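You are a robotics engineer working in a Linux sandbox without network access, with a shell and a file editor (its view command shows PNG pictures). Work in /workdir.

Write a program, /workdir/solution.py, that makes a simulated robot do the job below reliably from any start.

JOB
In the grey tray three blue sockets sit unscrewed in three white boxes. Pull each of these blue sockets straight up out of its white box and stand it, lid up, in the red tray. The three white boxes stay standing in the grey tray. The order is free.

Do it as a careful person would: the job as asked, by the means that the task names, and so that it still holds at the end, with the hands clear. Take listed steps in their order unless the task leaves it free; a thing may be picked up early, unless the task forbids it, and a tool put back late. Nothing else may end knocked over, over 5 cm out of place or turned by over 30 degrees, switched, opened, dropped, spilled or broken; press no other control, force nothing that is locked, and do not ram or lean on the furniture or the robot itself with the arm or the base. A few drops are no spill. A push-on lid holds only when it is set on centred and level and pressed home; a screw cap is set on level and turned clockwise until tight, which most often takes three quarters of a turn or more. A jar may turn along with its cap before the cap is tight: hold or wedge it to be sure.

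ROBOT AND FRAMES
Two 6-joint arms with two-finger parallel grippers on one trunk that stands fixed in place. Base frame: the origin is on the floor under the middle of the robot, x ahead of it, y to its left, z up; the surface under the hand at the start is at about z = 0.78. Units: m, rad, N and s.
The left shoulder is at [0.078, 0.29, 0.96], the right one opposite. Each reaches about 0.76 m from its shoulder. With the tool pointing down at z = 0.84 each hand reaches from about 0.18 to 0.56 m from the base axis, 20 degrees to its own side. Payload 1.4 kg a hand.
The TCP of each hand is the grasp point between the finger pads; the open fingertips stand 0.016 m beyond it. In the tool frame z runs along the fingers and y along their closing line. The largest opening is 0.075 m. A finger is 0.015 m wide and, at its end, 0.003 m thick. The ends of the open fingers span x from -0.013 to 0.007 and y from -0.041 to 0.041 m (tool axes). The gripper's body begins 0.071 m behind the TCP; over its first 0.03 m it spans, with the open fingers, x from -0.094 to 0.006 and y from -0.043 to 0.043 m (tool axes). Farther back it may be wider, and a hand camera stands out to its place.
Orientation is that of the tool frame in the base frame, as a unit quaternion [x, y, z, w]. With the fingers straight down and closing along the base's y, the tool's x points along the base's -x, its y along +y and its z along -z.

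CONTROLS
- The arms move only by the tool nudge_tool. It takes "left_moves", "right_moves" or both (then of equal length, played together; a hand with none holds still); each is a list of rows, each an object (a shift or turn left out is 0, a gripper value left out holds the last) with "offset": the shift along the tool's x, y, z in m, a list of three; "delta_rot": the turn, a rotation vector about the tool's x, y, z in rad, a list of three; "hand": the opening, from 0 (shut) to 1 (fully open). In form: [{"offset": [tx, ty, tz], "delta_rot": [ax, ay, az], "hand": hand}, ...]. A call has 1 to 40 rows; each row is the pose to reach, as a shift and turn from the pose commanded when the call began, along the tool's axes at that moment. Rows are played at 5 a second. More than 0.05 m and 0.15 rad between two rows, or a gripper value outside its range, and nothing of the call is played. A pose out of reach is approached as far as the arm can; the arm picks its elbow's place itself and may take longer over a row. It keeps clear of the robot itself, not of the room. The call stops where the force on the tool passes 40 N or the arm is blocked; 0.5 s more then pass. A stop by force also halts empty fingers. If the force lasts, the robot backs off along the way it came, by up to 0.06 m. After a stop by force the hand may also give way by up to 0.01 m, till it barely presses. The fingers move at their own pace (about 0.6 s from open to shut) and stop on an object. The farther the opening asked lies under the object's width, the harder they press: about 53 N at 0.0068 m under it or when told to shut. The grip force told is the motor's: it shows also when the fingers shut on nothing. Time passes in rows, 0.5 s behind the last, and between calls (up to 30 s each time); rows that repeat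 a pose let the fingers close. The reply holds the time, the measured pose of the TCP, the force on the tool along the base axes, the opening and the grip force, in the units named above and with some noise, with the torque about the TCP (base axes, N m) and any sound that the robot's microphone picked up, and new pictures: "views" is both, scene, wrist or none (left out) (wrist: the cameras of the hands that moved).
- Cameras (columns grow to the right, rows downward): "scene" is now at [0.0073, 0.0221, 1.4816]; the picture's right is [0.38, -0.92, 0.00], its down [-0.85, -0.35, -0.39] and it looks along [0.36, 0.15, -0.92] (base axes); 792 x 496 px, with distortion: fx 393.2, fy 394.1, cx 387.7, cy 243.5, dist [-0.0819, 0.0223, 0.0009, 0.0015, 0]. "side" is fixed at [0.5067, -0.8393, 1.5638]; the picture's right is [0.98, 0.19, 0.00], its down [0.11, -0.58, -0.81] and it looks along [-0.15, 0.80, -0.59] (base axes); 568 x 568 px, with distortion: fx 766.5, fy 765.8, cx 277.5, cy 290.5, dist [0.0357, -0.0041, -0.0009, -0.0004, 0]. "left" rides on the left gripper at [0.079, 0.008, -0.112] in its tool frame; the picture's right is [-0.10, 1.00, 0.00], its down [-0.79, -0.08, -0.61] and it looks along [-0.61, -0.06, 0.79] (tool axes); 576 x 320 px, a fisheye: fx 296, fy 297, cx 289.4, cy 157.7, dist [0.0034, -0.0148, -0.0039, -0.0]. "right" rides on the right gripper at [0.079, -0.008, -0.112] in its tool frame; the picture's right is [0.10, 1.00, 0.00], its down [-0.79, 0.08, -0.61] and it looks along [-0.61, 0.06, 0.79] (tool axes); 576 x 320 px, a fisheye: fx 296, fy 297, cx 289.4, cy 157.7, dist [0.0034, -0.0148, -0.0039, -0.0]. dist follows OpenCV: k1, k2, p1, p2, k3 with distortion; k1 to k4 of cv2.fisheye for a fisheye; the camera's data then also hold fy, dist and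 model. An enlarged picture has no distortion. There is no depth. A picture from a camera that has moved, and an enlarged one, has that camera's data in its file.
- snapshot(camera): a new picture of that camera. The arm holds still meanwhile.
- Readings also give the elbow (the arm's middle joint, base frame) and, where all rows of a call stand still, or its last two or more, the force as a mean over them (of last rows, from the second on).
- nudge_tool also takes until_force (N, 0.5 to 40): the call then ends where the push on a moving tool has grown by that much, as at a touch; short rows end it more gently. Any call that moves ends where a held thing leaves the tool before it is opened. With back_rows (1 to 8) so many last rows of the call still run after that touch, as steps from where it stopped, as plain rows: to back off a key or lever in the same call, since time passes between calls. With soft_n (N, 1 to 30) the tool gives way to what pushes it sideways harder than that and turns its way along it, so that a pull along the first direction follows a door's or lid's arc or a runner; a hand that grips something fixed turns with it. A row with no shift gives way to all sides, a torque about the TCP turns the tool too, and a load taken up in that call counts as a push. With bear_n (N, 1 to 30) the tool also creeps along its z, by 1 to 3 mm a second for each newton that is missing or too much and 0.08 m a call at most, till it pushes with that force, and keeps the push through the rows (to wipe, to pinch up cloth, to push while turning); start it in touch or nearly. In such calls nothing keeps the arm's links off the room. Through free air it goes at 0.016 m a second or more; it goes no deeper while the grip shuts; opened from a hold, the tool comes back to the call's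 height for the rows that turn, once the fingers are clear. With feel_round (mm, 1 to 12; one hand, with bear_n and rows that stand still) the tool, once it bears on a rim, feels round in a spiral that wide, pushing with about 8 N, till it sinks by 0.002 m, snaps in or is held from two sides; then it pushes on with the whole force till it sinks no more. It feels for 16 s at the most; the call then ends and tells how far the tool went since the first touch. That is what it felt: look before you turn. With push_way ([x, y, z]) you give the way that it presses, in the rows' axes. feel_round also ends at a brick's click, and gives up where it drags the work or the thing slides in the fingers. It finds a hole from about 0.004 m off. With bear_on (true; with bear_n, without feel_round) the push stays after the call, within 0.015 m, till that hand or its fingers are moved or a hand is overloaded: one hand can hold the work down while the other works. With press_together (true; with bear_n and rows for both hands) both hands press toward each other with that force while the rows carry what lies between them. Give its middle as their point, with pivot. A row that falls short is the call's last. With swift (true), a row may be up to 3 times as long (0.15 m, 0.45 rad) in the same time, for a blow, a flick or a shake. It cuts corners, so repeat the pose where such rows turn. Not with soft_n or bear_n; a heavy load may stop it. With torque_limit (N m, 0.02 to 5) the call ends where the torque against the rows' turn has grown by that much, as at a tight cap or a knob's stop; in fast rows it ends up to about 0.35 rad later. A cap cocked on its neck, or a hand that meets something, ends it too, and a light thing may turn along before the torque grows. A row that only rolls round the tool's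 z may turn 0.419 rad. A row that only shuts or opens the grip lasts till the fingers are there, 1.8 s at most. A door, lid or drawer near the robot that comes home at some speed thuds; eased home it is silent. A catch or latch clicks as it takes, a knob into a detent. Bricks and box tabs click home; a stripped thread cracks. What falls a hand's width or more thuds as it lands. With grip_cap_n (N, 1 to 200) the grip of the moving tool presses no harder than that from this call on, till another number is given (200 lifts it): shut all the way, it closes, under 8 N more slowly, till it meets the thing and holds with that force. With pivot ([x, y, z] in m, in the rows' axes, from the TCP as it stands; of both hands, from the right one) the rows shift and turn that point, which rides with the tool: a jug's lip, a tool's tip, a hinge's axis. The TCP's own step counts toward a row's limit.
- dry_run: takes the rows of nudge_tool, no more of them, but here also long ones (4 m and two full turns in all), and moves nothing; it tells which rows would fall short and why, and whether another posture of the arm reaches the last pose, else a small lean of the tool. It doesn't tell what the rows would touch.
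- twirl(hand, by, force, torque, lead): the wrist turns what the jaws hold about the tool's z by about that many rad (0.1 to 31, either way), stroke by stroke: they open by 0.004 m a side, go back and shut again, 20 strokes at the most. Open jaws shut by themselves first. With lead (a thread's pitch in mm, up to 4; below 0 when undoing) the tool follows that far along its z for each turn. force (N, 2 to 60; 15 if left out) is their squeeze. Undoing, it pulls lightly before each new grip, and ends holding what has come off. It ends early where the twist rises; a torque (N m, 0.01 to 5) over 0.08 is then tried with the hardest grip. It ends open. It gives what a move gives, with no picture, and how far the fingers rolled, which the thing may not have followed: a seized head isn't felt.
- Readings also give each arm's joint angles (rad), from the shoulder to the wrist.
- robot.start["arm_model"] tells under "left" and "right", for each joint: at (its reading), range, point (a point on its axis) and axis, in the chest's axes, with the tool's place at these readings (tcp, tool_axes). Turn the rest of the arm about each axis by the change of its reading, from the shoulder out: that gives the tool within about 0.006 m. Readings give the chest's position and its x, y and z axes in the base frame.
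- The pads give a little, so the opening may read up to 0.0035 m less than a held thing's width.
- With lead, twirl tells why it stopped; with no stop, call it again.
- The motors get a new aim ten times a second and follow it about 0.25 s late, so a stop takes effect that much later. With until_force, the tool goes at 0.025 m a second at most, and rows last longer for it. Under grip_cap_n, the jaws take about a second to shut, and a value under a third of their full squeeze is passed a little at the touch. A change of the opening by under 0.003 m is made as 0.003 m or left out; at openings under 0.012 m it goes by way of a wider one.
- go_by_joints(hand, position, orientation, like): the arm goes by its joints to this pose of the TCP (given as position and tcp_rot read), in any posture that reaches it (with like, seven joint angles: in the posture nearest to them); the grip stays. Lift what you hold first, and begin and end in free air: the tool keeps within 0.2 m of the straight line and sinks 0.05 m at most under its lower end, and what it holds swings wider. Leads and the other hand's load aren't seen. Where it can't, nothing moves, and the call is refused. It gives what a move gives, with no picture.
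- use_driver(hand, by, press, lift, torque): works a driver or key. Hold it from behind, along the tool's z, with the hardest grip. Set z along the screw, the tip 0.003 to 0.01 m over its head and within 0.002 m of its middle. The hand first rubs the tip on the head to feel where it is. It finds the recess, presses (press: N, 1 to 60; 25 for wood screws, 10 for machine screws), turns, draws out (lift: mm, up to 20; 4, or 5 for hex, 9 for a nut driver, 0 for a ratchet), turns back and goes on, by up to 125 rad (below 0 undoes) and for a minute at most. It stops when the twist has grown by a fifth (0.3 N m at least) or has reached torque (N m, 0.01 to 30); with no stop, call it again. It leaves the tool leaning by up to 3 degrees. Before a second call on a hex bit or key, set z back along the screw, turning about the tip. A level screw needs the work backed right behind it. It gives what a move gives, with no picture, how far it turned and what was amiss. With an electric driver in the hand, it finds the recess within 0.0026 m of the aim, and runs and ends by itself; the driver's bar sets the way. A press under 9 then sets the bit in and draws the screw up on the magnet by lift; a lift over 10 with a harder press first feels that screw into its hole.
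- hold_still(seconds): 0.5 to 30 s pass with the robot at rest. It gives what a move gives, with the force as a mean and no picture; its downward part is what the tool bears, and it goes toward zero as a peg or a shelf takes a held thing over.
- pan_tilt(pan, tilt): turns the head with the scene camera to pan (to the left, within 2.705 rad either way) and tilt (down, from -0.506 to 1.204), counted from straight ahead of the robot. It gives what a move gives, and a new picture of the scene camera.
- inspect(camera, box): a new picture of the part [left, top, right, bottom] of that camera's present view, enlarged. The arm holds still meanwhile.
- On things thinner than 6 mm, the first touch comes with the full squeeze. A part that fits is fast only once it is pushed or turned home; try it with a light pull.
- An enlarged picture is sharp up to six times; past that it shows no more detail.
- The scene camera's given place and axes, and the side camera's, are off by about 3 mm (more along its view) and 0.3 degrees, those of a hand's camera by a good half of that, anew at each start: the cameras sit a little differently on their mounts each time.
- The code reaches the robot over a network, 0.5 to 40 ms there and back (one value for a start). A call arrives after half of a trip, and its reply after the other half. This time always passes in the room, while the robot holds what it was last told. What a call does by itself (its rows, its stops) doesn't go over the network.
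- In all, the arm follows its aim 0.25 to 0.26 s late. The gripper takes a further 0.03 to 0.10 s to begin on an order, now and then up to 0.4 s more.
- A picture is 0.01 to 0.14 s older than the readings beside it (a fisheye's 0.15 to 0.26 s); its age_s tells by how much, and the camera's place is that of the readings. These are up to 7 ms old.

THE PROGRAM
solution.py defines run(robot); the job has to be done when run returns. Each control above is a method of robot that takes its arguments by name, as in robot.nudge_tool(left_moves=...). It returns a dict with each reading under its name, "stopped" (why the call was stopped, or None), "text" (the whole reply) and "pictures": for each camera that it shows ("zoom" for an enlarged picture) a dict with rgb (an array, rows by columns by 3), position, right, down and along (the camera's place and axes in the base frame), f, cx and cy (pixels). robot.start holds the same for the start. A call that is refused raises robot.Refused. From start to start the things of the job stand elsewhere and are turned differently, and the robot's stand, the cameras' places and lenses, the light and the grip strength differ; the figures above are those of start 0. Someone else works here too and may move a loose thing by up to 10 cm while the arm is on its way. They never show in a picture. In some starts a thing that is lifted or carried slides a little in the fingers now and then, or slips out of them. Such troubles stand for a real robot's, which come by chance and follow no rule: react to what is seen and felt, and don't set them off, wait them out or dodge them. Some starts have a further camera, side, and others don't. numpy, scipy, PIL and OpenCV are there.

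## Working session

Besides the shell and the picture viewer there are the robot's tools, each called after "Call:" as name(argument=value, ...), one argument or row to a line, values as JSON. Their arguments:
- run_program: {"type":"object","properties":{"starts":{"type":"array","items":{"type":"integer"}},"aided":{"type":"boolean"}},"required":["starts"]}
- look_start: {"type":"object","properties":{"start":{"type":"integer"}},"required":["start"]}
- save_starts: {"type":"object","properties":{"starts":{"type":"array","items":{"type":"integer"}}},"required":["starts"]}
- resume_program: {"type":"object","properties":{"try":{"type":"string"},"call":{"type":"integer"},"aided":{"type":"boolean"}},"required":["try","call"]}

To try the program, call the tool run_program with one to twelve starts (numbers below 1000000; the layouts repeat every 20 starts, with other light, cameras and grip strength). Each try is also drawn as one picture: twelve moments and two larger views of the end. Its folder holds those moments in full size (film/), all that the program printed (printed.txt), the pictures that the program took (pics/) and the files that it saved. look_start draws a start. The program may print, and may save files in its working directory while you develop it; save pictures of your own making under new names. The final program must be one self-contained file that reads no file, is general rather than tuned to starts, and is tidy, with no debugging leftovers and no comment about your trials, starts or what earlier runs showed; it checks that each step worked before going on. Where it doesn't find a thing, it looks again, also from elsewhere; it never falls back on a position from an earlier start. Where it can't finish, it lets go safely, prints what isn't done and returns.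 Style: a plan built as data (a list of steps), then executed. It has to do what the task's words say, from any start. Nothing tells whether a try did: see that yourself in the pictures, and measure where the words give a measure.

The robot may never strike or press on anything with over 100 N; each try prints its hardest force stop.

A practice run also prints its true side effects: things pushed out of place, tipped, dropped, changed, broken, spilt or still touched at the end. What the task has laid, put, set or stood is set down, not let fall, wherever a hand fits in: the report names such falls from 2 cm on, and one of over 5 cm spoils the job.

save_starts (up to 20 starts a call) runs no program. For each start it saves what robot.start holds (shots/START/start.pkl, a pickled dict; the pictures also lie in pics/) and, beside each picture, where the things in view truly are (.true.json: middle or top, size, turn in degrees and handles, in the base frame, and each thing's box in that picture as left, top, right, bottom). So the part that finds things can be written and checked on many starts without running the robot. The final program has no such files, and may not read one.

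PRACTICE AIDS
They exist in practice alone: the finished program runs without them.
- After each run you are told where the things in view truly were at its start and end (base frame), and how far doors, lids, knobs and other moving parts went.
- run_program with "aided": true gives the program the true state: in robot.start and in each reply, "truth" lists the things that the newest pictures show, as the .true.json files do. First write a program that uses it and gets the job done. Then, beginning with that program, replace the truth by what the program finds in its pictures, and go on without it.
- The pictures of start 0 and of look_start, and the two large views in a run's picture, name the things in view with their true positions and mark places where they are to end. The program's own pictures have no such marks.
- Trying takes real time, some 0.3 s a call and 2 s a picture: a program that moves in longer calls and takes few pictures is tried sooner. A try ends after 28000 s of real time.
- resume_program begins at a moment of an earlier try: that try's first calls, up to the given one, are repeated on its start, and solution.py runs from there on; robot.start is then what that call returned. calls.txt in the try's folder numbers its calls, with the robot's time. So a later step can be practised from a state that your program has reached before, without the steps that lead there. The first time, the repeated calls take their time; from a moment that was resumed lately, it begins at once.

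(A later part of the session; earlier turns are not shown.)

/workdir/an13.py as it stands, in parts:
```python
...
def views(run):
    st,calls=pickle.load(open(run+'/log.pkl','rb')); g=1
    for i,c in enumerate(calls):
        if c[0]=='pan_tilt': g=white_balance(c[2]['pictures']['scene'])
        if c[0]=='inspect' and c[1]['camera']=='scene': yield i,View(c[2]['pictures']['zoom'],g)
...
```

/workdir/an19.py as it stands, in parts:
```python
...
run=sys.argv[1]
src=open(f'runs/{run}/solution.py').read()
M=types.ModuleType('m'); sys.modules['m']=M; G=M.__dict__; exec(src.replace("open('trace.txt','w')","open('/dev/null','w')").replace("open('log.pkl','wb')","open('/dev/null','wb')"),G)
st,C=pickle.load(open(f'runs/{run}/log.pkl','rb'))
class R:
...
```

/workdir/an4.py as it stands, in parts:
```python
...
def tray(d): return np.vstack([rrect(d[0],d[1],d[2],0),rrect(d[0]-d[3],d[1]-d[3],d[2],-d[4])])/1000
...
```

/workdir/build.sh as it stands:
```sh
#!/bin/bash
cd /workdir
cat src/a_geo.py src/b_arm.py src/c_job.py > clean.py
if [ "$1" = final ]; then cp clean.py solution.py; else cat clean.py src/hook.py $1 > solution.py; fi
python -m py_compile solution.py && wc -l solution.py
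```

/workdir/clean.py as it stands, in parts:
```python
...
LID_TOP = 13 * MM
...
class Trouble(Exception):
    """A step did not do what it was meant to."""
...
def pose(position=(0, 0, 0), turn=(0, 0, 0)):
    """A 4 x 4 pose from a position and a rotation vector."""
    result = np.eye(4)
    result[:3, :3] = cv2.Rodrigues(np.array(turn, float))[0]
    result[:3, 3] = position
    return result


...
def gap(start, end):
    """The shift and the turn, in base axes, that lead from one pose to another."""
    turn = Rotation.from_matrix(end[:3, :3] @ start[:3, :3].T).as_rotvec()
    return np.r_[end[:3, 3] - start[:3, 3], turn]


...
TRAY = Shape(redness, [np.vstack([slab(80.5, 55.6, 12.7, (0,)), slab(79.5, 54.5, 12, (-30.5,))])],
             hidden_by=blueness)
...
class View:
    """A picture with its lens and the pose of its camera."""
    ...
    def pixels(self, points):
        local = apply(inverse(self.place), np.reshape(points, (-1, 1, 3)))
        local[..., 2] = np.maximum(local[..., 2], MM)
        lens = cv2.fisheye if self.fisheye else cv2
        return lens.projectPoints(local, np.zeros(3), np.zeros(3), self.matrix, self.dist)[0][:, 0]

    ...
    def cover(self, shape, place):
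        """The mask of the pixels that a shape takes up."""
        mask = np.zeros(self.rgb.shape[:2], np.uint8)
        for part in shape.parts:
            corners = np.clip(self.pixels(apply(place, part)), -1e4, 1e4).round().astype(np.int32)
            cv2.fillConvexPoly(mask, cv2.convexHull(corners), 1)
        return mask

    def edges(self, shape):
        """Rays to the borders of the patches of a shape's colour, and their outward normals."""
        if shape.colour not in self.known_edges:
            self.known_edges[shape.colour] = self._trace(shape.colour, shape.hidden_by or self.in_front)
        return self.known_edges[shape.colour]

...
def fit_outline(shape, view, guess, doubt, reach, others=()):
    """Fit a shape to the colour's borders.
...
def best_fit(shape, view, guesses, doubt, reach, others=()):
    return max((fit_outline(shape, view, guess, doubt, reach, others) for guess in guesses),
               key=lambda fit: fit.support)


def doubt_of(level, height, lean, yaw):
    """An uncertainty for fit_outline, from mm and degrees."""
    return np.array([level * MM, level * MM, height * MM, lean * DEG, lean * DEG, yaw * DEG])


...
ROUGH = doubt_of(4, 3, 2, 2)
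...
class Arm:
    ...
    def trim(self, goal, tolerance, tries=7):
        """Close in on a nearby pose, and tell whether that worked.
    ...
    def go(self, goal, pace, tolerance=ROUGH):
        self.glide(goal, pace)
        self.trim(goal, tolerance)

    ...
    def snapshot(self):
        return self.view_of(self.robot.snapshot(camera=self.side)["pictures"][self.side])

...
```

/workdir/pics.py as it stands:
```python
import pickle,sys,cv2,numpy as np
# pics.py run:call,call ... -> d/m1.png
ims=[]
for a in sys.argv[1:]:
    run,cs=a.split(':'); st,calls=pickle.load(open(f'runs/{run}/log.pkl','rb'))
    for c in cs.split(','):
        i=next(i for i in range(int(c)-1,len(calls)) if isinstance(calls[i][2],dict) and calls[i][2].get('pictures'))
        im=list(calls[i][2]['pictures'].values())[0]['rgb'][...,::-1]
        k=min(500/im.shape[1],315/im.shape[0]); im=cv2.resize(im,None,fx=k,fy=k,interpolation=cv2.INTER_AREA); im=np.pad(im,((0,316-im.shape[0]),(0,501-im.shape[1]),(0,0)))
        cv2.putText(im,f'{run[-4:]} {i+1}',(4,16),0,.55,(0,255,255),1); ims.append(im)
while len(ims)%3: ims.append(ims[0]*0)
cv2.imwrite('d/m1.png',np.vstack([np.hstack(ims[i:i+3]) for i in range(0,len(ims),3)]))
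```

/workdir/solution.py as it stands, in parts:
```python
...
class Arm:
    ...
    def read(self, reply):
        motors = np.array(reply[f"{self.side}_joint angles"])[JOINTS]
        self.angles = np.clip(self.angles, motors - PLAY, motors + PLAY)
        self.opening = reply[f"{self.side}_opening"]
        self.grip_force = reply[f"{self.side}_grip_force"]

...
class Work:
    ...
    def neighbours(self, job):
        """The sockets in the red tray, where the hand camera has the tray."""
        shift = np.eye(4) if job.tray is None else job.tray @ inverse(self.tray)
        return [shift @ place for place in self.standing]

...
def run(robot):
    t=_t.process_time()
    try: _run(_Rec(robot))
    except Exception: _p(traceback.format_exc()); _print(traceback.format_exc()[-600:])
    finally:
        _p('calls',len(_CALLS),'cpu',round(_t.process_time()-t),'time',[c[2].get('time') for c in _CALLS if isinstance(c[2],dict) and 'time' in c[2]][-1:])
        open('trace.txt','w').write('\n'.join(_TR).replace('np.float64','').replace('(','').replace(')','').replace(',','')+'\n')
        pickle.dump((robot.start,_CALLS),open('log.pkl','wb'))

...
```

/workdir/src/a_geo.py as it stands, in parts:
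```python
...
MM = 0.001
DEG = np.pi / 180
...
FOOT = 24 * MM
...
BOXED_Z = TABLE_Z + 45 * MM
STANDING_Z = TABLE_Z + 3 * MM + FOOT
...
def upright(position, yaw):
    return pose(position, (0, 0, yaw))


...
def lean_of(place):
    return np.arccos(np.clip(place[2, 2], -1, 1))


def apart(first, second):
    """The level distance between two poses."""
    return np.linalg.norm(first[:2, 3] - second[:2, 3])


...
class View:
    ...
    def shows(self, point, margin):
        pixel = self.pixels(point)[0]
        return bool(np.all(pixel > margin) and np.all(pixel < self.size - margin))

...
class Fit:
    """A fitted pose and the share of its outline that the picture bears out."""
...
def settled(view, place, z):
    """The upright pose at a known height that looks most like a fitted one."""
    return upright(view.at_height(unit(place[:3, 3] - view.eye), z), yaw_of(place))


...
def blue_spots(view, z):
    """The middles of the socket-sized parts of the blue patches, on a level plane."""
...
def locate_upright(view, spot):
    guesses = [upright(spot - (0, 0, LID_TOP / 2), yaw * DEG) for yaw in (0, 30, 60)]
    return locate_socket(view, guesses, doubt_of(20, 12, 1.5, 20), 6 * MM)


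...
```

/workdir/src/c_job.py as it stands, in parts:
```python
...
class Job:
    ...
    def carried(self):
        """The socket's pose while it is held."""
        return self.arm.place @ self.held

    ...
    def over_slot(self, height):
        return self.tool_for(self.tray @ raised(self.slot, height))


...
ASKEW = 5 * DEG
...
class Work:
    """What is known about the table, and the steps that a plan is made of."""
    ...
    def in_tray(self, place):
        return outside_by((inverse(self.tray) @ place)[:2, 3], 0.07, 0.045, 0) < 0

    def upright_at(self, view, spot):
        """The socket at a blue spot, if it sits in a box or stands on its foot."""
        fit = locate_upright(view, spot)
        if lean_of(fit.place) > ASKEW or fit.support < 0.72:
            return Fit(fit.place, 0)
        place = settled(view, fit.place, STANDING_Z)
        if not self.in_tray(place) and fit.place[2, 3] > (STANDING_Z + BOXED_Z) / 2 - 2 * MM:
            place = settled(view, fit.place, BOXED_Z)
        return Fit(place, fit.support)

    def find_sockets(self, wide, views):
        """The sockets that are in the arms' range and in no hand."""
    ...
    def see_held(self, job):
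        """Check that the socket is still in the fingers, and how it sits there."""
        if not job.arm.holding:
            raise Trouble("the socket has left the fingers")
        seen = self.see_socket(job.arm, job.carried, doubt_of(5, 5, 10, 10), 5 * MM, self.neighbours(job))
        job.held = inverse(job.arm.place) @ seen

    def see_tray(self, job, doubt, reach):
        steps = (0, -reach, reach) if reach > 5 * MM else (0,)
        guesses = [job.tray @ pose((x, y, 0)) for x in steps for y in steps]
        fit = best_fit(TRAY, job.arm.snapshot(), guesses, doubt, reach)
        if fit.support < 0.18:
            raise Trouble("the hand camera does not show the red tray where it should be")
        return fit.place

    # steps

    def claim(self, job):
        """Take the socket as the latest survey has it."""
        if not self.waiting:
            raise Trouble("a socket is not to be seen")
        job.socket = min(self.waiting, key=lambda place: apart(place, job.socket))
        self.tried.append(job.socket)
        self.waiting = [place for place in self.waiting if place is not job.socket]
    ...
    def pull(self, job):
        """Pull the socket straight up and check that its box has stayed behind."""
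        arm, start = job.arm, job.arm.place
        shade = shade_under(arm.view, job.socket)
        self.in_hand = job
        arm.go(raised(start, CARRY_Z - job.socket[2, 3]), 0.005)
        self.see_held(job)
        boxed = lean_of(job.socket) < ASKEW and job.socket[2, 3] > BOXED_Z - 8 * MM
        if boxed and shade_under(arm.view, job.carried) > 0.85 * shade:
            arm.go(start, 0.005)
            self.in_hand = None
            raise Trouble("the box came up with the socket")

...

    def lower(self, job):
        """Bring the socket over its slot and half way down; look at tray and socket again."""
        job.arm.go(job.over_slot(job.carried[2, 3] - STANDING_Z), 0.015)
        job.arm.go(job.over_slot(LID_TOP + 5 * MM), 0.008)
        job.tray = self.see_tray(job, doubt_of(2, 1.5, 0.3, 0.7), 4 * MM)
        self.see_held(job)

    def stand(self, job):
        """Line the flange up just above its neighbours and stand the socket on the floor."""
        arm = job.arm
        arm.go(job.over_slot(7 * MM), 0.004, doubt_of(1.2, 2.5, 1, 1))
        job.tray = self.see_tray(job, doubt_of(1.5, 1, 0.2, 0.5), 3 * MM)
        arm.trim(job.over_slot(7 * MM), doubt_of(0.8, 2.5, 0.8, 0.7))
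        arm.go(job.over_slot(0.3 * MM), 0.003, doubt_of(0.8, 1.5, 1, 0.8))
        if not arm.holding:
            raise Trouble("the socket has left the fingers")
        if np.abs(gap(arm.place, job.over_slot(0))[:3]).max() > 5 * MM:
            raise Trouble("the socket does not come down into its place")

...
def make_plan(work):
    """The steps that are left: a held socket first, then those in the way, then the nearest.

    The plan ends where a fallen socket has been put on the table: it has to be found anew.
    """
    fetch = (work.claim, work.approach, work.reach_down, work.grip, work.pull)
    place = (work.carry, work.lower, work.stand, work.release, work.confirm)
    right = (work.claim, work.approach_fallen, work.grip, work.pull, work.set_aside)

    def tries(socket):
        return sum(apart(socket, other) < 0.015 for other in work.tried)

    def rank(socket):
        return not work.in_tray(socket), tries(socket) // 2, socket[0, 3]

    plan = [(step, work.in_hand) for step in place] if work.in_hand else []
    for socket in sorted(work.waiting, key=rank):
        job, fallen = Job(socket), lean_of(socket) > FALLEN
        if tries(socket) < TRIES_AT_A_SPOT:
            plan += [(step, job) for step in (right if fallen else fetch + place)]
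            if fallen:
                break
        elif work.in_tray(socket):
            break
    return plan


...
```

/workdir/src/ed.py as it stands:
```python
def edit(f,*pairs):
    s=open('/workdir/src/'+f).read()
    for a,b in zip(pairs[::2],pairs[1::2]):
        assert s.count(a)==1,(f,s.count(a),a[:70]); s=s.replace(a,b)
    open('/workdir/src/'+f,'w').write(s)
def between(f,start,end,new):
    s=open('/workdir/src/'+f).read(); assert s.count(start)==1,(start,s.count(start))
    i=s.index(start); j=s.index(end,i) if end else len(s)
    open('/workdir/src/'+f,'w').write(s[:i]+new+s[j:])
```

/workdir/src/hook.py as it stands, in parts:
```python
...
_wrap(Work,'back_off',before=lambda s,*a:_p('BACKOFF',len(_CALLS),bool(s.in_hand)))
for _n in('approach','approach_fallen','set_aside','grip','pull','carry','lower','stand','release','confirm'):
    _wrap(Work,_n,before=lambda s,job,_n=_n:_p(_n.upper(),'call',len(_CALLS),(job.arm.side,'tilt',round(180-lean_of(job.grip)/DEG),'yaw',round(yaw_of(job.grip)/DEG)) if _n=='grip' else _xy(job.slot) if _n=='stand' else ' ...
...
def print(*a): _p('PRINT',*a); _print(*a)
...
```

View /workdir/d/m1.png

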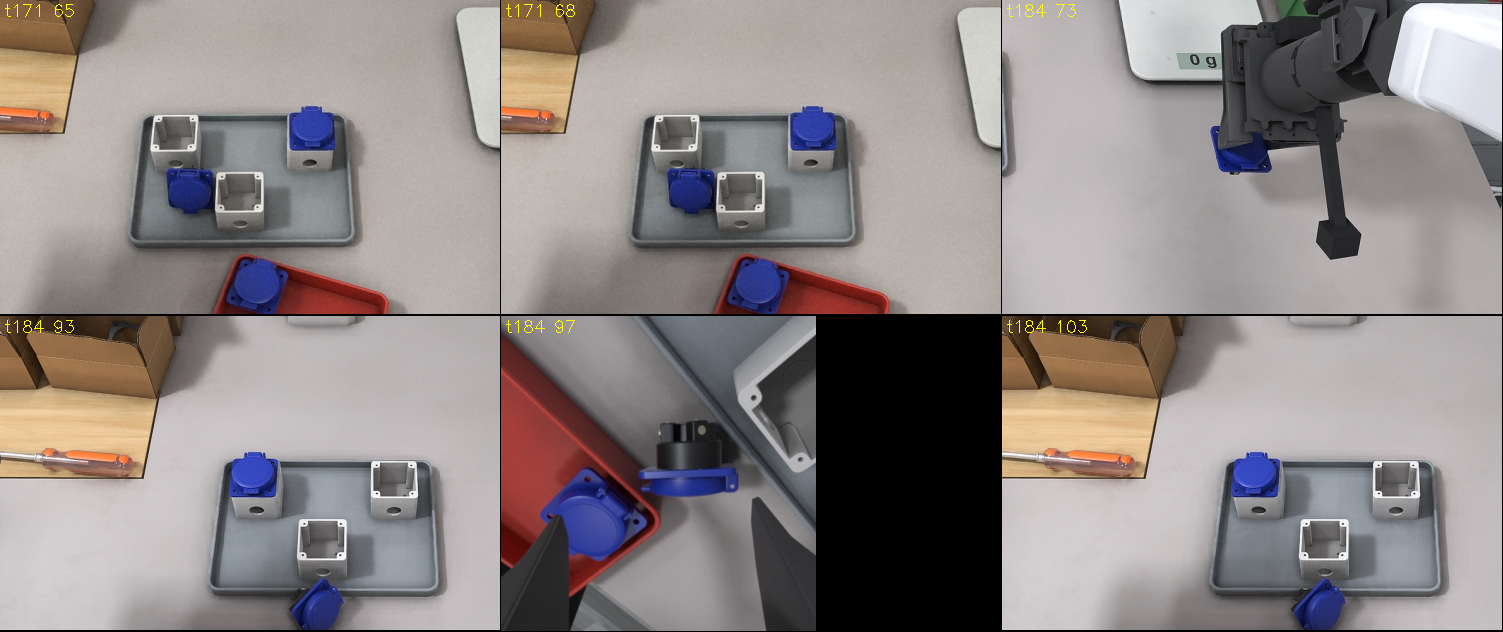

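```bash
cd /workdir/src; python - <<'E'
from ed import *
edit('c_job.py',
'''        """The socket at a blue spot, if it sits in a box or stands on its foot."""
''','''        """The socket at a blue spot, if it stands on the ground, sits in a box or stands on one."""
''',
'''        if not self.in_tray(place) and fit.place[2, 3] > (STANDING_Z + BOXED_Z) / 2 - 2 * MM:
            place = settled(view, fit.place, BOXED_Z)
''','''        if not self.in_tray(place):
            z = min((STANDING_Z - 4 * MM, BOXED_Z, BOXED_Z + FOOT), key=lambda z: abs(z - fit.place[2, 3]))
            place = settled(view, fit.place, max(z, STANDING_Z))
''',
'''and job.socket[2, 3] > BOXED_Z - 8 * MM''','''and abs(job.socket[2, 3] - BOXED_Z) < 8 * MM''')
E
cd ..; ./build.sh src/x2.py; python - <<'E'
import glob,numpy as np
from an13 import *
R=[]
for run in sorted(glob.glob('runs/01[24689]_*')):
    try: vs=list(views(run))
    except Exception: continue
    for i,v in vs[:2]:
        for sp in blue_spots(v,BOXED_Z):
            if not v.shows(sp,60) or abs(sp[1])>.3: continue
            f=locate_upright(v,sp); R.append((f.support,f.place[2,3],lean_of(f.place)/DEG))
R=np.array(R); print(len(R)); print(np.percentile(R,[0,2,10,50,90,98,100],axis=0).round(3))
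for i,v in list(views('runs/019_start184'))[2:4]:
    for sp in blue_spots(v,BOXED_Z):
        f=locate_upright(v,sp); print(i,round(f.support,2),f.place[:3,3].round(3),round(lean_of(f.place)/DEG,1))
E
```

```text
1485 solution.py
75
[[0.927 0.817 0.248]
 [0.943 0.817 0.381]
 [0.956 0.818 0.568]
 [0.987 0.823 1.031]
 [1.022 0.827 1.461]
 [1.035 0.829 1.868]
 [1.062 0.83  2.029]]
30 0.69 [0.417 0.058 0.848] 0.4
31 1.03 [0.417 0.058 0.847] 1.4
31 0.99 [0.518 0.12  0.822] 0.8
31 1.01 [ 0.517 -0.035  0.821] 1.1
```

```bash
cd /workdir/src; python - <<'E'
from ed import *
between('c_job.py','''    def upright_at(self, view, spot):''','''    def find_sockets(''','''    def resting_height(self, view, socket):
        """The height of an upright socket: on the ground, in a box or on a box's rim."""
        if self.in_tray(settled(view, socket, STANDING_Z)):
            return STANDING_Z
        if self.tried and socket[2, 3] > BOXED_Z + FOOT / 2:
            return BOXED_Z + FOOT
        at_box = any(apart(settled(view, socket, BOXED_Z), box) < 5 * MM for box in self.boxes)
        return BOXED_Z if at_box or socket[2, 3] > BOXED_Z - (11 if self.tried else 16) * MM else STANDING_Z

    def upright_at(self, view, spot):
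        """The socket at a blue spot, if it is upright."""
        fit = locate_upright(view, spot)
        if lean_of(fit.place) > ASKEW or fit.support < 0.72:
            return Fit(fit.place, 0)
        return Fit(settled(view, fit.place, self.resting_height(view, fit.place)), fit.support)

''')
E
cd ..; ./build.sh src/x2.py
```

```text
1490 solution.py
```

Call:
run_program(
  starts=[184,208],
)

```text
start 184: the program ran to its end; ended at 267 s after 165 calls; force stops 0; side effects: none; picture: runs/020_start184/film.png
truly, at the start (base frame, m): lidded socket middle [0.439, 0.044, 0.819], turned -90.0 degrees; red reject tray top [0.297, 0.11, 0.783], turned -83.0 degrees; lidded socket middle [0.516, -0.037, 0.819], turned -90.0 degrees; lidded socket middle [0.516, 0.117, 0.819], turned -90.0 degrees; red reject tray middle [0.297, 0.11, 0.795], turned -83.0 degrees; socket lid middle [0.437, 0.044, 0.836], turned to -0.0 degrees (shut 0.0, open 115.0); socket box middle [0.438, 0.04, 0.804], turned -90.0 degrees; socket lid middle [0.514, 0.117, 0.836], turned to -0.0 degrees (shut 0.0, open 115.0); socket lid middle [0.514, -0.037, 0.836], turned to -0.0 degrees (shut 0.0, open 115.0); socket box middle [0.515, 0.115, 0.804], turned -90.0 degrees; socket box middle [0.515, -0.035, 0.804], turned -90.0 degrees; grey parts tray middle [0.48, 0.04, 0.787], turned -90.0 degrees; cross-head screwdriver middle [0.57, 0.384, 0.792], turned -96.0 degrees; gasket carton front flap middle [0.678, 0.323, 0.858], turned to 8.0 degrees (shut -90.0, open 8.0)
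truly, at the end (base frame, m): lidded socket middle [0.326, 0.064, 0.801], turned -83.0 degrees; red reject tray top [0.297, 0.11, 0.783], turned -83.0 degrees; lidded socket middle [0.316, 0.162, 0.801], turned -83.0 degrees; lidded socket middle [0.282, 0.11, 0.801], turned -117.0 degrees; socket lid middle [0.314, 0.162, 0.818], turned to -0.0 degrees (shut 0.0, open 115.0); socket lid middle [0.28, 0.111, 0.818], turned to -0.0 degrees (shut 0.0, open 115.0); red reject tray middle [0.297, 0.11, 0.795], turned -83.0 degrees; socket lid middle [0.324, 0.064, 0.818], turned to -0.0 degrees (shut 0.0, open 115.0); parts scale tare button middle [0.539, -0.37, 0.799], slid to -0.0 (shut 0.0, open 0.002); cross-head screwdriver middle [0.57, 0.384, 0.792], turned -96.0 degrees; socket box middle [0.515, 0.115, 0.804], turned -90.0 degrees; socket box middle [0.437, 0.041, 0.804], turned -89.0 degrees; parts scale middle [0.625, -0.315, 0.789], turned -90.0 degrees; grey parts tray middle [0.48, 0.04, 0.787], turned -90.0 degrees; socket lid middle [0.601, 0.512, 0.805], turned to -0.0 degrees (shut 0.0, open 115.0); gasket carton front flap middle [0.678, 0.323, 0.858], turned to 8.0 degrees (shut -90.0, open 8.0)
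truly, parts that move: socket lid turns from 0 (shut) to 115 (open) degrees: -0 at the start, -0 to -0 on the way, -0 at the end; socket lid turns from 0 (shut) to 115 (open) degrees: -0 at the start, -0 to -0 on the way, -0 at the end; socket lid turns from 0 (shut) to 115 (open) degrees: -0 at the start, -0 to -0 on the way, -0 at the end; gasket carton front flap turns from -90 (shut) to 8 (open) degrees: 8 at the start, 8 to 8 on the way, 8 at the end; socket lid turns from 0 (shut) to 115 (open) degrees: -0 at the start, -0 to -0 on the way, -0 at the end; parts scale tare button slides from 0 (shut) to 2 (open) mm: -0 at the start, -0 to -0 on the way, -0 at the end; gasket carton right flap turns from -90 (shut) to 0 (open) degrees: 0 at the start, 0 to 0 on the way, 0 at the end; socket lid turns from 0 (shut) to 115 (open) degrees: -0 at the start, -0 to -0 on the way, -0 at the end
Looking again: injected slip.
Done: the 3 sockets stand in the red tray.

start 208: the program ran to its end; ended at 269 s after 181 calls; force stops 0; side effects: lidded socket was let fall 5 cm into its place; picture: runs/020_start208/film.png
truly, at the start (base frame, m): lidded socket middle [0.539, -0.006, 0.819], turned -90.0 degrees; red reject tray top [0.391, 0.085, 0.783], turned 0.0 degrees; lidded socket middle [0.616, -0.087, 0.819], turned -90.0 degrees; lidded socket middle [0.616, 0.067, 0.819], turned -90.0 degrees; red reject tray middle [0.391, 0.085, 0.795], turned 0.0 degrees; socket lid middle [0.537, -0.006, 0.836], turned to -0.0 degrees (shut 0.0, open 115.0); socket box middle [0.538, -0.01, 0.804], turned -90.0 degrees; socket lid middle [0.614, 0.067, 0.836], turned to -0.0 degrees (shut 0.0, open 115.0); socket box middle [0.615, 0.065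, 0.804], turned -90.0 degrees; grey parts tray middle [0.58, -0.01, 0.787], turned -90.0 degrees; socket lid middle [0.614, -0.087, 0.836], turned to -0.0 degrees (shut 0.0, open 115.0); socket box middle [0.615, -0.085, 0.804], turned -90.0 degrees; cross-head screwdriver middle [0.67, 0.334, 0.792], turned -96.0 degrees
truly, at the end (base frame, m): lidded socket middle [0.443, 0.062, 0.801], turned -91.0 degrees; red reject tray top [0.391, 0.085, 0.783], turned 0.0 degrees; lidded socket middle [0.342, 0.062, 0.801], turned -90.0 degrees; lidded socket middle [0.396, 0.101, 0.801], turned -125.0 degrees; socket lid middle [0.394, 0.102, 0.818], turned to -0.0 degrees (shut 0.0, open 115.0); socket lid middle [0.34, 0.062, 0.818], turned to -0.0 degrees (shut 0.0, open 115.0); red reject tray middle [0.391, 0.085, 0.795], turned 0.0 degrees; socket lid middle [0.441, 0.062, 0.818], turned to -0.0 degrees (shut 0.0, open 115.0); parts scale tare button middle [0.639, -0.42, 0.799], slid to -0.0 (shut 0.0, open 0.002); cross-head screwdriver middle [0.67, 0.334, 0.792], turned -96.0 degrees; socket box middle [0.538, -0.01, 0.804], turned -90.0 degrees; socket box middle [0.615, -0.085, 0.804], turned -90.0 degrees
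truly, parts that move: socket lid turns from 0 (shut) to 115 (open) degrees: -0 at the start, -0 to -0 on the way, -0 at the end; socket lid turns from 0 (shut) to 115 (open) degrees: -0 at the start, -0 to -0 on the way, -0 at the end; socket lid turns from 0 (shut) to 115 (open) degrees: -0 at the start, -0 to -0 on the way, -0 at the end; parts scale tare button slides from 0 (shut) to 2 (open) mm: -0 at the start, -0 to -0 on the way, -0 at the end; gasket carton right flap turns from -90 (shut) to 0 (open) degrees: 0 at the start, 0 to 0 on the way, 0 at the end; gasket carton front flap turns from -90 (shut) to 8 (open) degrees: 8 at the start, 8 to 8 on the way, 8 at the end; socket lid turns from 0 (shut) to 115 (open) degrees: -0 at the start, -0 to -0 on the way, -0 at the end; socket lid turns from 0 (shut) to 115 (open) degrees: -0 at the start, -0 to -0 on the way, -0 at the end
Looking again: injected slip.
Looking again: the hand camera does not show the red tray where it should be.
Done: the 3 sockets stand in the red tray.
```

```bash
cd /workdir; grep -E "^[A-Za-z]|see_tray|anchor" runs/020_start208/trace.txt | cut -c1-170 | awk '/INJECT/{p=1} p' | head -24; ./build.sh final; grep -n -i -E "trial|start[0-9]|debug|inject|hook|open\(|pickle|truth" solution.py; head -9 solution.py
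```

```text
INJECT drop {'step': 'lower' 'n': 1 'done': True 'job': 1 'when': 'lower' 'share': 0.6499944868925376} 6
PRINT Looking again: injected slip.
BACKOFF 25 True
survey tray [393.0 81.8 810 179.9] waiting [[431.2 66.7 807 -0.6] [617.1 -90.8 825 0.1] [617.1 63.3 825 -0.3]] standing []
APPROACH call 32 
  anchor [-2.2 -6.9 5.4 -2.6 -2.0 2.0] E [-3.2 4.7 5.7 -1.9 2.0 2.6]
GRIP call 39 'left' 'tilt' 16 'yaw' 180
PULL call 42 
CARRY call 44 
  see_tray 47 0.43 [0.3 -0.2 1.0 -0.2 -0.2 0.1]
  anchor [0.3 -0.2 1.0 -0.2 -0.2 0.1] E [-2.9 4.7 6.5 -2.1 2.2 2.8]
LOWER call 48 
  see_tray 51 0.31 [1.6 -0.0 -0.1 -0.0 -0.1 -0.2]
STAND call 52 [-48.7 23.3 -3 179.3]
  see_tray 54 0.35 [0.6 0.1 -2.0 -0.0 -0.1 -0.1]
RELEASE call 61 
CONFIRM call 65 
survey tray [393.1 81.8 810 179.9] waiting [[617.1 -90.8 825 0.1] [617.1 63.3 825 -0.3]] standing [[-51.4 23.3 -3 179.3]]
APPROACH call 69 
  anchor [-5.9 -11.4 4.1 -1.2 -1.8 -0.2] E [7.8 -10.4 10.8 1.8 4.3 2.2]
GRIP call 76 'right' 'tilt' 40 'yaw' 180
PULL call 80 
CARRY call 83 
  see_tray 86 0.23 [9.7 10.6 -2.8 0.0 1.6 -0.6]
1394 solution.py
"""Pull three blue sockets out of their boxes and stand them in the red tray.

The head camera surveys the table and a list of steps is built from what it shows.
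The hand cameras guide every grip and every set-down: the outlines of socket and tray
are fitted to the pictures, which also tells how far the joints' readings are off.
A step that does not check out ends the plan; the table is then surveyed anew, and a
socket that has fallen over is first stood up on the table.
"""
import itertools
```

```bash
cd /workdir; grep -E "^[A-Za-z]|see_tray|anchor|MISS" runs/020_start208/trace.txt | cut -c1-170 | awk '/CARRY call 83/{p=1} p' | head -34; python pics.py 020_start208:86,90,93
```

```text
CARRY call 83 
  see_tray 86 0.23 [9.7 10.6 -2.8 0.0 1.6 -0.6]
  anchor [9.7 10.6 -2.8 0.0 1.6 -0.6] E [15.4 -20.5 0.8 1.4 2.7 1.7]
LOWER call 87 
  see_tray 90 0.2 [-1.5 -0.3 0.1 0.0 0.1 -0.5]
STAND call 91 [48.2 22.9 -3 -179.6]
  see_tray 94 0.21 [-0.7 0.9 -0.3 0.0 0.1 0.0]
RELEASE call 97 
GRIP call 99 'right' 'tilt' 40 'yaw' 180
STAND call 104 [47.8 24.1 -3 -179.6]
  see_tray 106 0.21 [-0.9 -0.4 -0.4 -0.0 0.1 -0.2]
GRIP call 110 'right' 'tilt' 40 'yaw' 180
STAND call 117 [47.3 25.2 -3 -179.6]
PRINT Looking again: the hand camera does not show the red tray where it should be.
BACKOFF 119 True
survey tray [393.1 81.8 810 179.9] waiting [[617.2 63.3 825 -0.3]] standing [[-51.4 23.3 -3 179.3]]
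CARRY call 125 
  see_tray 128 0.22 [-20.3 -0.4 -0.8 1.0 0.3 0.4]
  anchor [-20.3 -0.4 -0.8 1.0 0.3 0.4] E [0.3 -19.6 13.8 2.5 2.4 1.3]
LOWER call 129 
  see_tray 132 0.45 [-1.6 0.9 -1.9 0.2 0.5 -0.2]
STAND call 133 [48.2 22.9 -3 -179.6]
  see_tray 135 0.76 [0.2 0.6 1.0 0.4 0.1 -0.0]
RELEASE call 138 
  MISS [1.6 -0.3 -0.7 0.5 1.4 0.4]
CONFIRM call 142 
survey tray [393.1 81.8 810 179.9] waiting [[617.2 63.3 825 -0.3]] standing [[48.9 22.4 -3 -179.8] [-51.4 23.3 -3 179.3]]
APPROACH call 146 
  anchor [3.5 2.2 6.7 0.0 -0.4 0.5] E [3.8 3.4 9.2 -1.7 2.6 3.1]
GRIP call 153 'left' 'tilt' 40 'yaw' 180
PULL call 157 
CARRY call 160 
  see_tray 163 0.28 [1.0 -1.1 2.0 1.1 -0.4 -0.7]
  anchor [1.0 -1.1 2.0 1.1 -0.4 -0.7] E [6.3 5.2 9.4 -1.3 2.4 1.8]
```

View /workdir/d/m1.png

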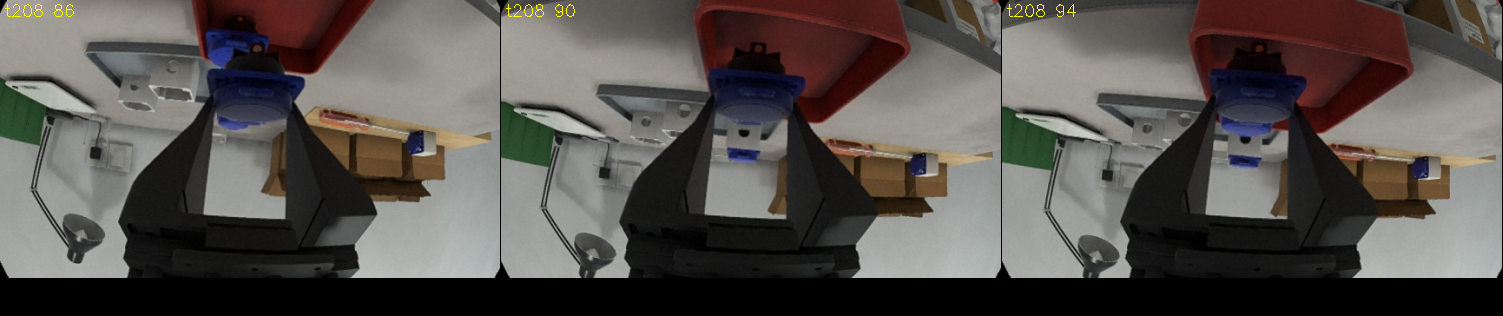

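```bash
cd /workdir; cat > an20.py <<'E'
"""collect all see_tray inputs of some runs -> d/tray_RUN.pkl"""
import sys,pickle,types,os,numpy as np
def collect(run):
    out=f'd/tray_{run}.pkl'
    if os.path.exists(out): return
    src=open(f'runs/{run}/solution.py').read()
    M=types.ModuleType('m'); sys.modules['m']=M; G=M.__dict__; exec(src.replace("open('trace.txt','w')","open('/dev/null','w')").replace("open('log.pkl','wb')","open('/dev/null','wb')"),G)
    st,C=pickle.load(open(f'runs/{run}/log.pkl','rb'))
    class R:
        start=st; i=0
        class Refused(Exception): pass
        def __getattr__(s,n):
            def f(**k):
                m,_,o=C[R.i]; R.i+=1; assert m==n,(R.i,m,n)
                if isinstance(o,str): raise R.Refused(o)
                return o
            return f
    L=[]; W=G['Work']; o=W.see_tray
    def f(s,job,doubt,reach):
        rec=dict(run=run,guess=job.tray.copy(),doubt=doubt,reach=reach,cam=job.arm.place@job.arm.mount,gains=job.arm.gains,tool=job.arm.place,held=job.held,error=job.arm.error,slot=job.slot,side=job.arm.side,standing=s.neighbours(job))
        try: rec['fit']=r=o(s,job,doubt,reach)
        finally: rec['call']=R.i; rec['pic']=list(C[R.i-1][2]['pictures'].values())[0]; rec['support']=G['_SUP'][-1]; L.append(rec)
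        return r
    W.see_tray=f; G['print']=lambda*a:None
    G['run'](R()); print(run,R.i,len(C),len(L),flush=True)
    pickle.dump(L,open(out,'wb'))
for r in sys.argv[1:]: collect(r)
E
ls runs | grep -E "^0(12|14|16|20)_" > d/list.txt; wc -l d/list.txt; OMP_NUM_THREADS=1 OPENBLAS_NUM_THREADS=1 timeout 570 xargs -a d/list.txt -P2 -n1 python an20.py 2>&1 | tr '\n' ';'
```

```text
23 d/list.txt
012_start104 114 114 9;012_start101 111 111 9;012_start108 114 114 9;012_start105 133 133 9;012_start111 106 106 9;012_start112 111 111 9;012_start113 108 108 9;012_start115 114 114 9;012_start116 112 112 9;Traceback (most recent call last):;  File "/workdir/an20.py", line 27, in <module>;    for r in sys.argv[1:]: collect(r);                           ~~~~~~~^^^;  File "/workdir/an20.py", line 8, in collect;    st,C=pickle.load(open(f'runs/{run}/log.pkl','rb'));                     ~~~~^^^^^^^^^^^^^^^^^^^^^^^^^^^^;FileNotFoundError: [Errno 2] No such file or directory: 'runs/014_start1202/log.pkl';Traceback (most recent call last):;  File "/workdir/an20.py", line 27, in <module>;    for r in sys.argv[1:]: collect(r);                           ~~~~~~~^^^;  File "/workdir/an20.py", line 8, in collect;    st,C=pickle.load(open(f'runs/{run}/log.pkl','rb'));                     ~~~~^^^^^^^^^^^^^^^^^^^^^^^^^^^^;FileNotFoundError: [Errno 2] No such file or directory: 'runs/014_start2307/log.pkl';Traceback (most recent call last):;  File "/workdir/an20.py", line 27, in <module>;    for r in sys.argv[1:]: collect(r);                           ~~~~~~~^^^;  File "/workdir/an20.py", line 8, in collect;    st,C=pickle.load(open(f'runs/{run}/log.pkl','rb'));                     ~~~~^^^^^^^^^^^^^^^^^^^^^^^^^^^^;FileNotFoundError: [Errno 2] No such file or directory: 'runs/014_start3409/log.pkl';Traceback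 (most recent call last):;  File "/workdir/an20.py", line 27, in <module>;    for r in sys.argv[1:]: collect(r);                           ~~~~~~~^^^;  File "/workdir/an20.py", line 8, in collect;    st,C=pickle.load(open(f'runs/{run}/log.pkl','rb'));                     ~~~~^^^^^^^^^^^^^^^^^^^^^^^^^^^^;FileNotFoundError: [Errno 2] No such file or directory: 'runs/014_start4514/log.pkl';Traceback (most recent call last):;  File "/workdir/an20.py", line 27, in <module>;    for r in sys.argv[1:]: collect(r);                           ~~~~~~~^^^;  File "/workdir/an20.py", line 8, in collect;    st,C=pickle.load(open(f'runs/{run}/log.pkl','rb'));                     ~~~~^^^^^^^^^^^^^^^^^^^^^^^^^^^^;FileNotFoundError: [Errno 2] No such file or directory: 'runs/014_start5617/log.pkl';Traceback (most recent call last):;  File "/workdir/an20.py", line 27, in <module>;    for r in sys.argv[1:]: collect(r);                           ~~~~~~~^^^;  File "/workdir/an20.py", line 8, in collect;    st,C=pickle.load(open(f'runs/{run}/log.pkl','rb'));                     ~~~~^^^^^^^^^^^^^^^^^^^^^^^^^^^^;FileNotFoundError: [Errno 2] No such file or directory: 'runs/014_start6719/log.pkl';012_start118 114 114 9;016_start130 136 136 11;016_start131 113 113 10;016_start133 117 117 10;016_start134 156 156 10;016_start138 172 172 11;020_start184 165 165 9;020_start208 181 181 15;
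```

```bash
cd /workdir; cat > an21.py <<'E'
import pickle,glob,sys,numpy as np,cv2
from clean import *
from multiprocessing import Pool
L=[r for f in sorted(glob.glob('d/tray_*.pkl')) for r in pickle.load(open(f,'rb'))]
def g(d): return np.r_[d[:3]*1000,d[3:]/DEG].round(1).tolist()
def work(r):
    v=View(r['pic'],r['gains'],r['cam']); G=r['guess']
    old=r.get('fit',G)
    fits=[fit_outline(TRAY,v,G@pose((x*MM,y*MM,z*MM)),doubt_of(10,4,1,2),rc*MM) for x in(-20,-10,0,10,20) for y in(-10,0,10) for z in (-5,0,5) for rc in (4,)]
    b=max(fits,key=lambda f:f.support)
    return r['run'],r['call'],round(r['reach']*1000),round(180-lean_of(r['tool'])/DEG),r['support'],round(b.support,2),g(gap(old,b.place)),b.place
if __name__=='__main__':
    with Pool(2) as p: R=p.map(work,L)
    pickle.dump(R,open('d/best.pkl','wb'))
    print(len(R))
    for r in R:
        if np.abs(r[6][:3]).max()>2.5: print(*r[:7])
    for k in(10,4,3):
        A=np.array([np.abs(r[6]) for r in R if r[2]==k]); print(k,len(A),np.percentile(A,[50,90],axis=0).round(1).tolist())
E
OMP_NUM_THREADS=1 OPENBLAS_NUM_THREADS=1 timeout 570 python an21.py
```

```text
166
012_start108 62 10 38 0.28 0.3 [25.0, -0.2, -0.1, 0.4, -0.0, -0.0]
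016_start133 56 10 25 0.08 0.1 [10.1, 0.0, 1.3, 0.7, -0.0, -5.1]
016_start138 26 10 34 0.06 0.1 [10.8, 30.7, 6.5, -1.8, -0.1, 4.7]
016_start138 35 10 34 0.14 0.39 [2.4, -13.9, -0.3, -0.8, 0.1, -1.2]
020_start208 22 10 34 0.28 0.29 [10.5, -0.1, -0.2, 0.1, 0.0, -0.0]
020_start208 86 10 39 0.23 0.24 [10.8, -0.2, -0.4, 0.1, 0.0, -0.0]
020_start208 90 4 39 0.2 0.37 [-19.3, -0.2, -1.2, 1.7, 0.8, 1.0]
020_start208 94 3 40 0.21 0.5 [-18.7, -0.7, -1.0, 1.9, 0.7, 1.0]
020_start208 106 3 40 0.21 0.47 [-18.4, -0.7, -0.9, 1.8, 0.7, 0.9]
020_start208 119 3 40 0.18 0.45 [-18.9, -0.1, -0.6, 1.7, 0.8, 1.1]
10 59 [[0.0, 0.0, 0.0, 0.0, 0.0, 0.0], [0.8, 0.1, 0.1, 0.1, 0.0, 0.1]]
4 52 [[0.1, 0.1, 0.1, 0.1, 0.1, 0.1], [0.4, 0.2, 0.3, 0.4, 0.3, 0.2]]
3 55 [[0.1, 0.1, 0.1, 0.1, 0.1, 0.0], [0.3, 0.3, 0.4, 0.4, 0.4, 0.2]]
```

```bash
cd /workdir; cat > an22.py <<'E'
import pickle,glob,sys,numpy as np,cv2
from clean import *
ims=[]
for a in sys.argv[1:]:
    run,cs=a.split(':'); L=pickle.load(open(f'd/tray_{run}.pkl','rb'))
    for c in cs.split(','):
        r=next(r for r in L if r['call']==int(c)); v=View(r['pic'],r['gains'],r['cam'])
        k=2; im=cv2.resize(np.clip(v.rgb*1.5,0,255).astype(np.uint8)[...,::-1],None,fx=k,fy=k,interpolation=cv2.INTER_CUBIC)
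        P=r.get('fit',r['guess']); m=cv2.resize(v.cover(TRAY,P),None,fx=k,fy=k)
        cv2.drawContours(im,cv2.findContours(m,cv2.RETR_EXTERNAL,cv2.CHAIN_APPROX_NONE)[0],-1,(0,255,0),1)
        for p in v.pixels(v.eye+v.edges(TRAY)[0]): cv2.circle(im,tuple(((p+.25)*k).round().astype(int)),1,(0,255,255),-1)
        im=im[:300,250:950].copy(); cv2.putText(im,f'{run[-3:]} {c}',(4,290),0,.6,(255,255,0),2); ims.append(im)
while len(ims)%2: ims.append(ims[0]*0)
cv2.imwrite('d/m1.png',np.vstack([np.hstack(ims[i:i+2]) for i in range(0,len(ims),2)]))
E
python an22.py 020_start208:47,51,54,86,163 012_start108:62; grep -E "see_tray|^STAND|MISS|^surv" runs/012_start108/trace.txt | cut -c1-200
```

```text
survey tray [387.7 83.8 810 0.3] waiting [[611.6 66.7 825 0.2] [612.2 -87.3 825 0.4] [535.1 -6.7 825 0.3]] standing []
  see_tray 26 0.37 [-3.0 7.1 0.7 0.8 0.9 -0.2]
  see_tray 30 0.31 [1.2 -2.5 -1.6 -0.1 -0.4 -0.0]
STAND call 31 [48.6 -23.5 -3 -0.1]
  see_tray 34 0.33 [-0.0 0.9 1.3 0.0 -0.1 0.0]
  MISS [0.7 0.6 0.2 -0.2 -0.1 0.4]
survey tray [387.6 83.9 810 0.3] waiting [[612.2 -87.3 825 0.4] [611.7 66.7 825 0.0]] standing [[50.2 -22.8 -3 0.1]]
  see_tray 62 0.28 [-5.0 -3.1 -0.6 -0.4 0.5 -0.2]
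  see_tray 66 0.51 [-0.6 -1.8 -1.1 -0.5 0.6 -0.1]
STAND call 67 [-48.4 -23.3 -3 0.1]
  see_tray 69 0.79 [-0.1 -0.3 0.1 -0.2 0.0 -0.1]
  MISS [1.4 0.6 -0.0 0.0 0.9 0.2]
survey tray [387.7 83.9 810 0.3] waiting [[612.1 -87.2 825 0.4]] standing [[-48.0 -22.7 -3 0.1] [50.1 -22.8 -3 0.1]]
  see_tray 98 0.25 [1.5 8.4 3.5 -0.6 0.2 -0.1]
  see_tray 102 0.3 [-0.6 -0.3 -1.0 0.0 -0.2 -0.3]
STAND call 103 [0.2 16.7 -3 31.8]
  see_tray 106 0.38 [-0.2 -0.0 0.2 0.1 -0.2 -0.0]
  MISS [-0.2 0.6 0.5 0.2 -0.0 -0.1]
survey tray [387.7 83.9 810 0.3] waiting [] standing [[-48.0 -22.6 -3 0.1] [50.2 -22.9 -3 0.2] [1.0 16.9 -3 31.8]]
```

View /workdir/d/m1.png

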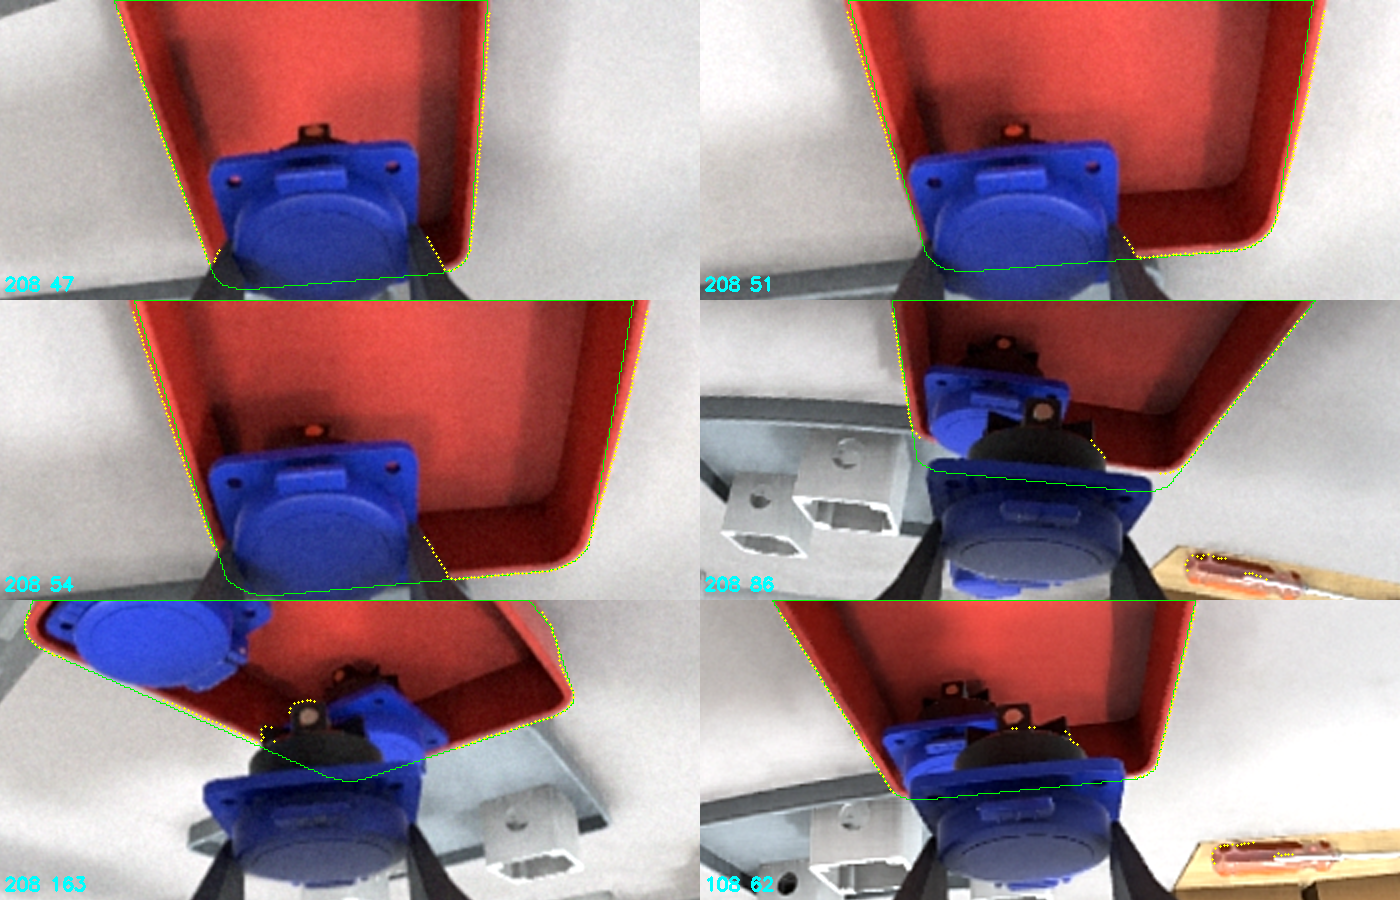

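```bash
cd /workdir/src; python - <<'E'
from ed import *
between('c_job.py','''    def see_tray(self, job, doubt, reach):''','''    # steps''','''    def see_tray(self, job, doubt, reach):
        """Fit the red tray in a picture of the hand camera.

        It is taken to be near the guess unless it fits clearly better further off.
        """
        view = job.arm.snapshot()
        fit = fit_outline(TRAY, view, job.tray, doubt, reach)
        guesses = [job.tray @ pose((x * MM, y * MM, 0)) for x in (-20, -10, 0, 10, 20) for y in (-12, 0, 12)]
        further = best_fit(TRAY, view, guesses, doubt_of(10, 4, 1, 2), 6 * MM)
        if further.support > 1.2 * fit.support:
            fit = further
        if fit.support < 0.18:
            raise Trouble("the hand camera does not show the red tray where it should be")
        return fit.place

''')
between('c_job.py','''    def lower(self, job):''','''    def stand(''','''    def line_up(self, job):
        """Bring the socket over its slot, from where the tray's ends are in view too."""
        height = job.carried[2, 3] - STANDING_Z
        job.arm.go(job.over_slot(height), 0.015)
        job.tray = self.see_tray(job, doubt_of(5, 2, 0.5, 1), 6 * MM)
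        job.arm.trim(job.over_slot(height), ROUGH)

    def lower(self, job):
        """Bring the socket half way down; look at tray and socket again."""
        job.arm.go(job.over_slot(LID_TOP + 5 * MM), 0.008)
        job.tray = self.see_tray(job, doubt_of(2, 1.5, 0.3, 0.7), 4 * MM)
        self.see_held(job)

''')
edit('c_job.py','place = (work.carry, work.lower,','place = (work.carry, work.line_up, work.lower,')
edit('hook.py',"'carry','lower'","'carry','line_up','lower'")
E
cd ..; ./build.sh; cat > an23.py <<'E'
import pickle,glob,sys,types,numpy as np,time
from clean import *
from multiprocessing import Pool
L=[r for f in sorted(glob.glob('d/tray_*.pkl')) for r in pickle.load(open(f,'rb'))]
def g(d): return np.r_[d[:3]*1000,d[3:]/DEG].round(1).tolist()
def work(r):
    v=View(r['pic'],r['gains'],r['cam']); t=time.process_time()
    job=types.SimpleNamespace(tray=r['guess'],arm=types.SimpleNamespace(snapshot=lambda:v))
    try: P=Work.see_tray(None,job,r['doubt'],r['reach'])
    except Trouble: return r['run'],r['call'],r['support'],None,0
    return r['run'],r['call'],r['support'],g(gap(r.get('fit',r['guess']),P)),time.process_time()-t,g(gap(r['guess'],P))
if __name__=='__main__':
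    with Pool(2) as p: R=p.map(work,L)
    print(np.mean([r[4] for r in R]))
    for r in R:
        if r[3] is None or np.abs(r[3]).max()>0.8: print(*r[:4],*r[5:])
E
OMP_NUM_THREADS=1 OPENBLAS_NUM_THREADS=1 timeout 570 python an23.py
```

```text
1477 solution.py
0.400588568879518
016_start133 56 0.08 None
016_start138 26 0.06 None
016_start138 35 0.14 [2.5, -13.9, -0.3, -0.8, 0.1, -1.3] [-14.1, -51.5, -0.2, -0.3, 0.2, -4.2]
020_start208 22 0.28 [-16.5, -0.0, 0.1, 0.5, -0.1, -0.0] [-6.5, 7.3, -0.9, 0.5, 0.8, -0.4]
020_start208 86 0.23 [-19.7, 0.2, 0.6, 0.0, 0.0, 0.0] [-10.0, 10.9, -2.3, 0.0, 1.6, -0.6]
020_start208 90 0.2 [-19.3, -0.2, -1.1, 1.6, 0.8, 1.0] [-20.8, -0.5, -1.0, 1.7, 1.0, 0.5]
020_start208 94 0.21 [-18.7, -0.7, -1.0, 1.8, 0.7, 0.9] [-19.4, 0.2, -1.3, 1.8, 0.9, 1.0]
020_start208 106 0.21 [-18.4, -0.7, -0.9, 1.8, 0.7, 0.9] [-19.3, -1.1, -1.3, 1.7, 0.8, 0.7]
020_start208 119 0.18 [-18.9, -0.1, -0.6, 1.7, 0.8, 1.1] [-18.9, -0.1, -0.6, 1.7, 0.8, 1.1]
```

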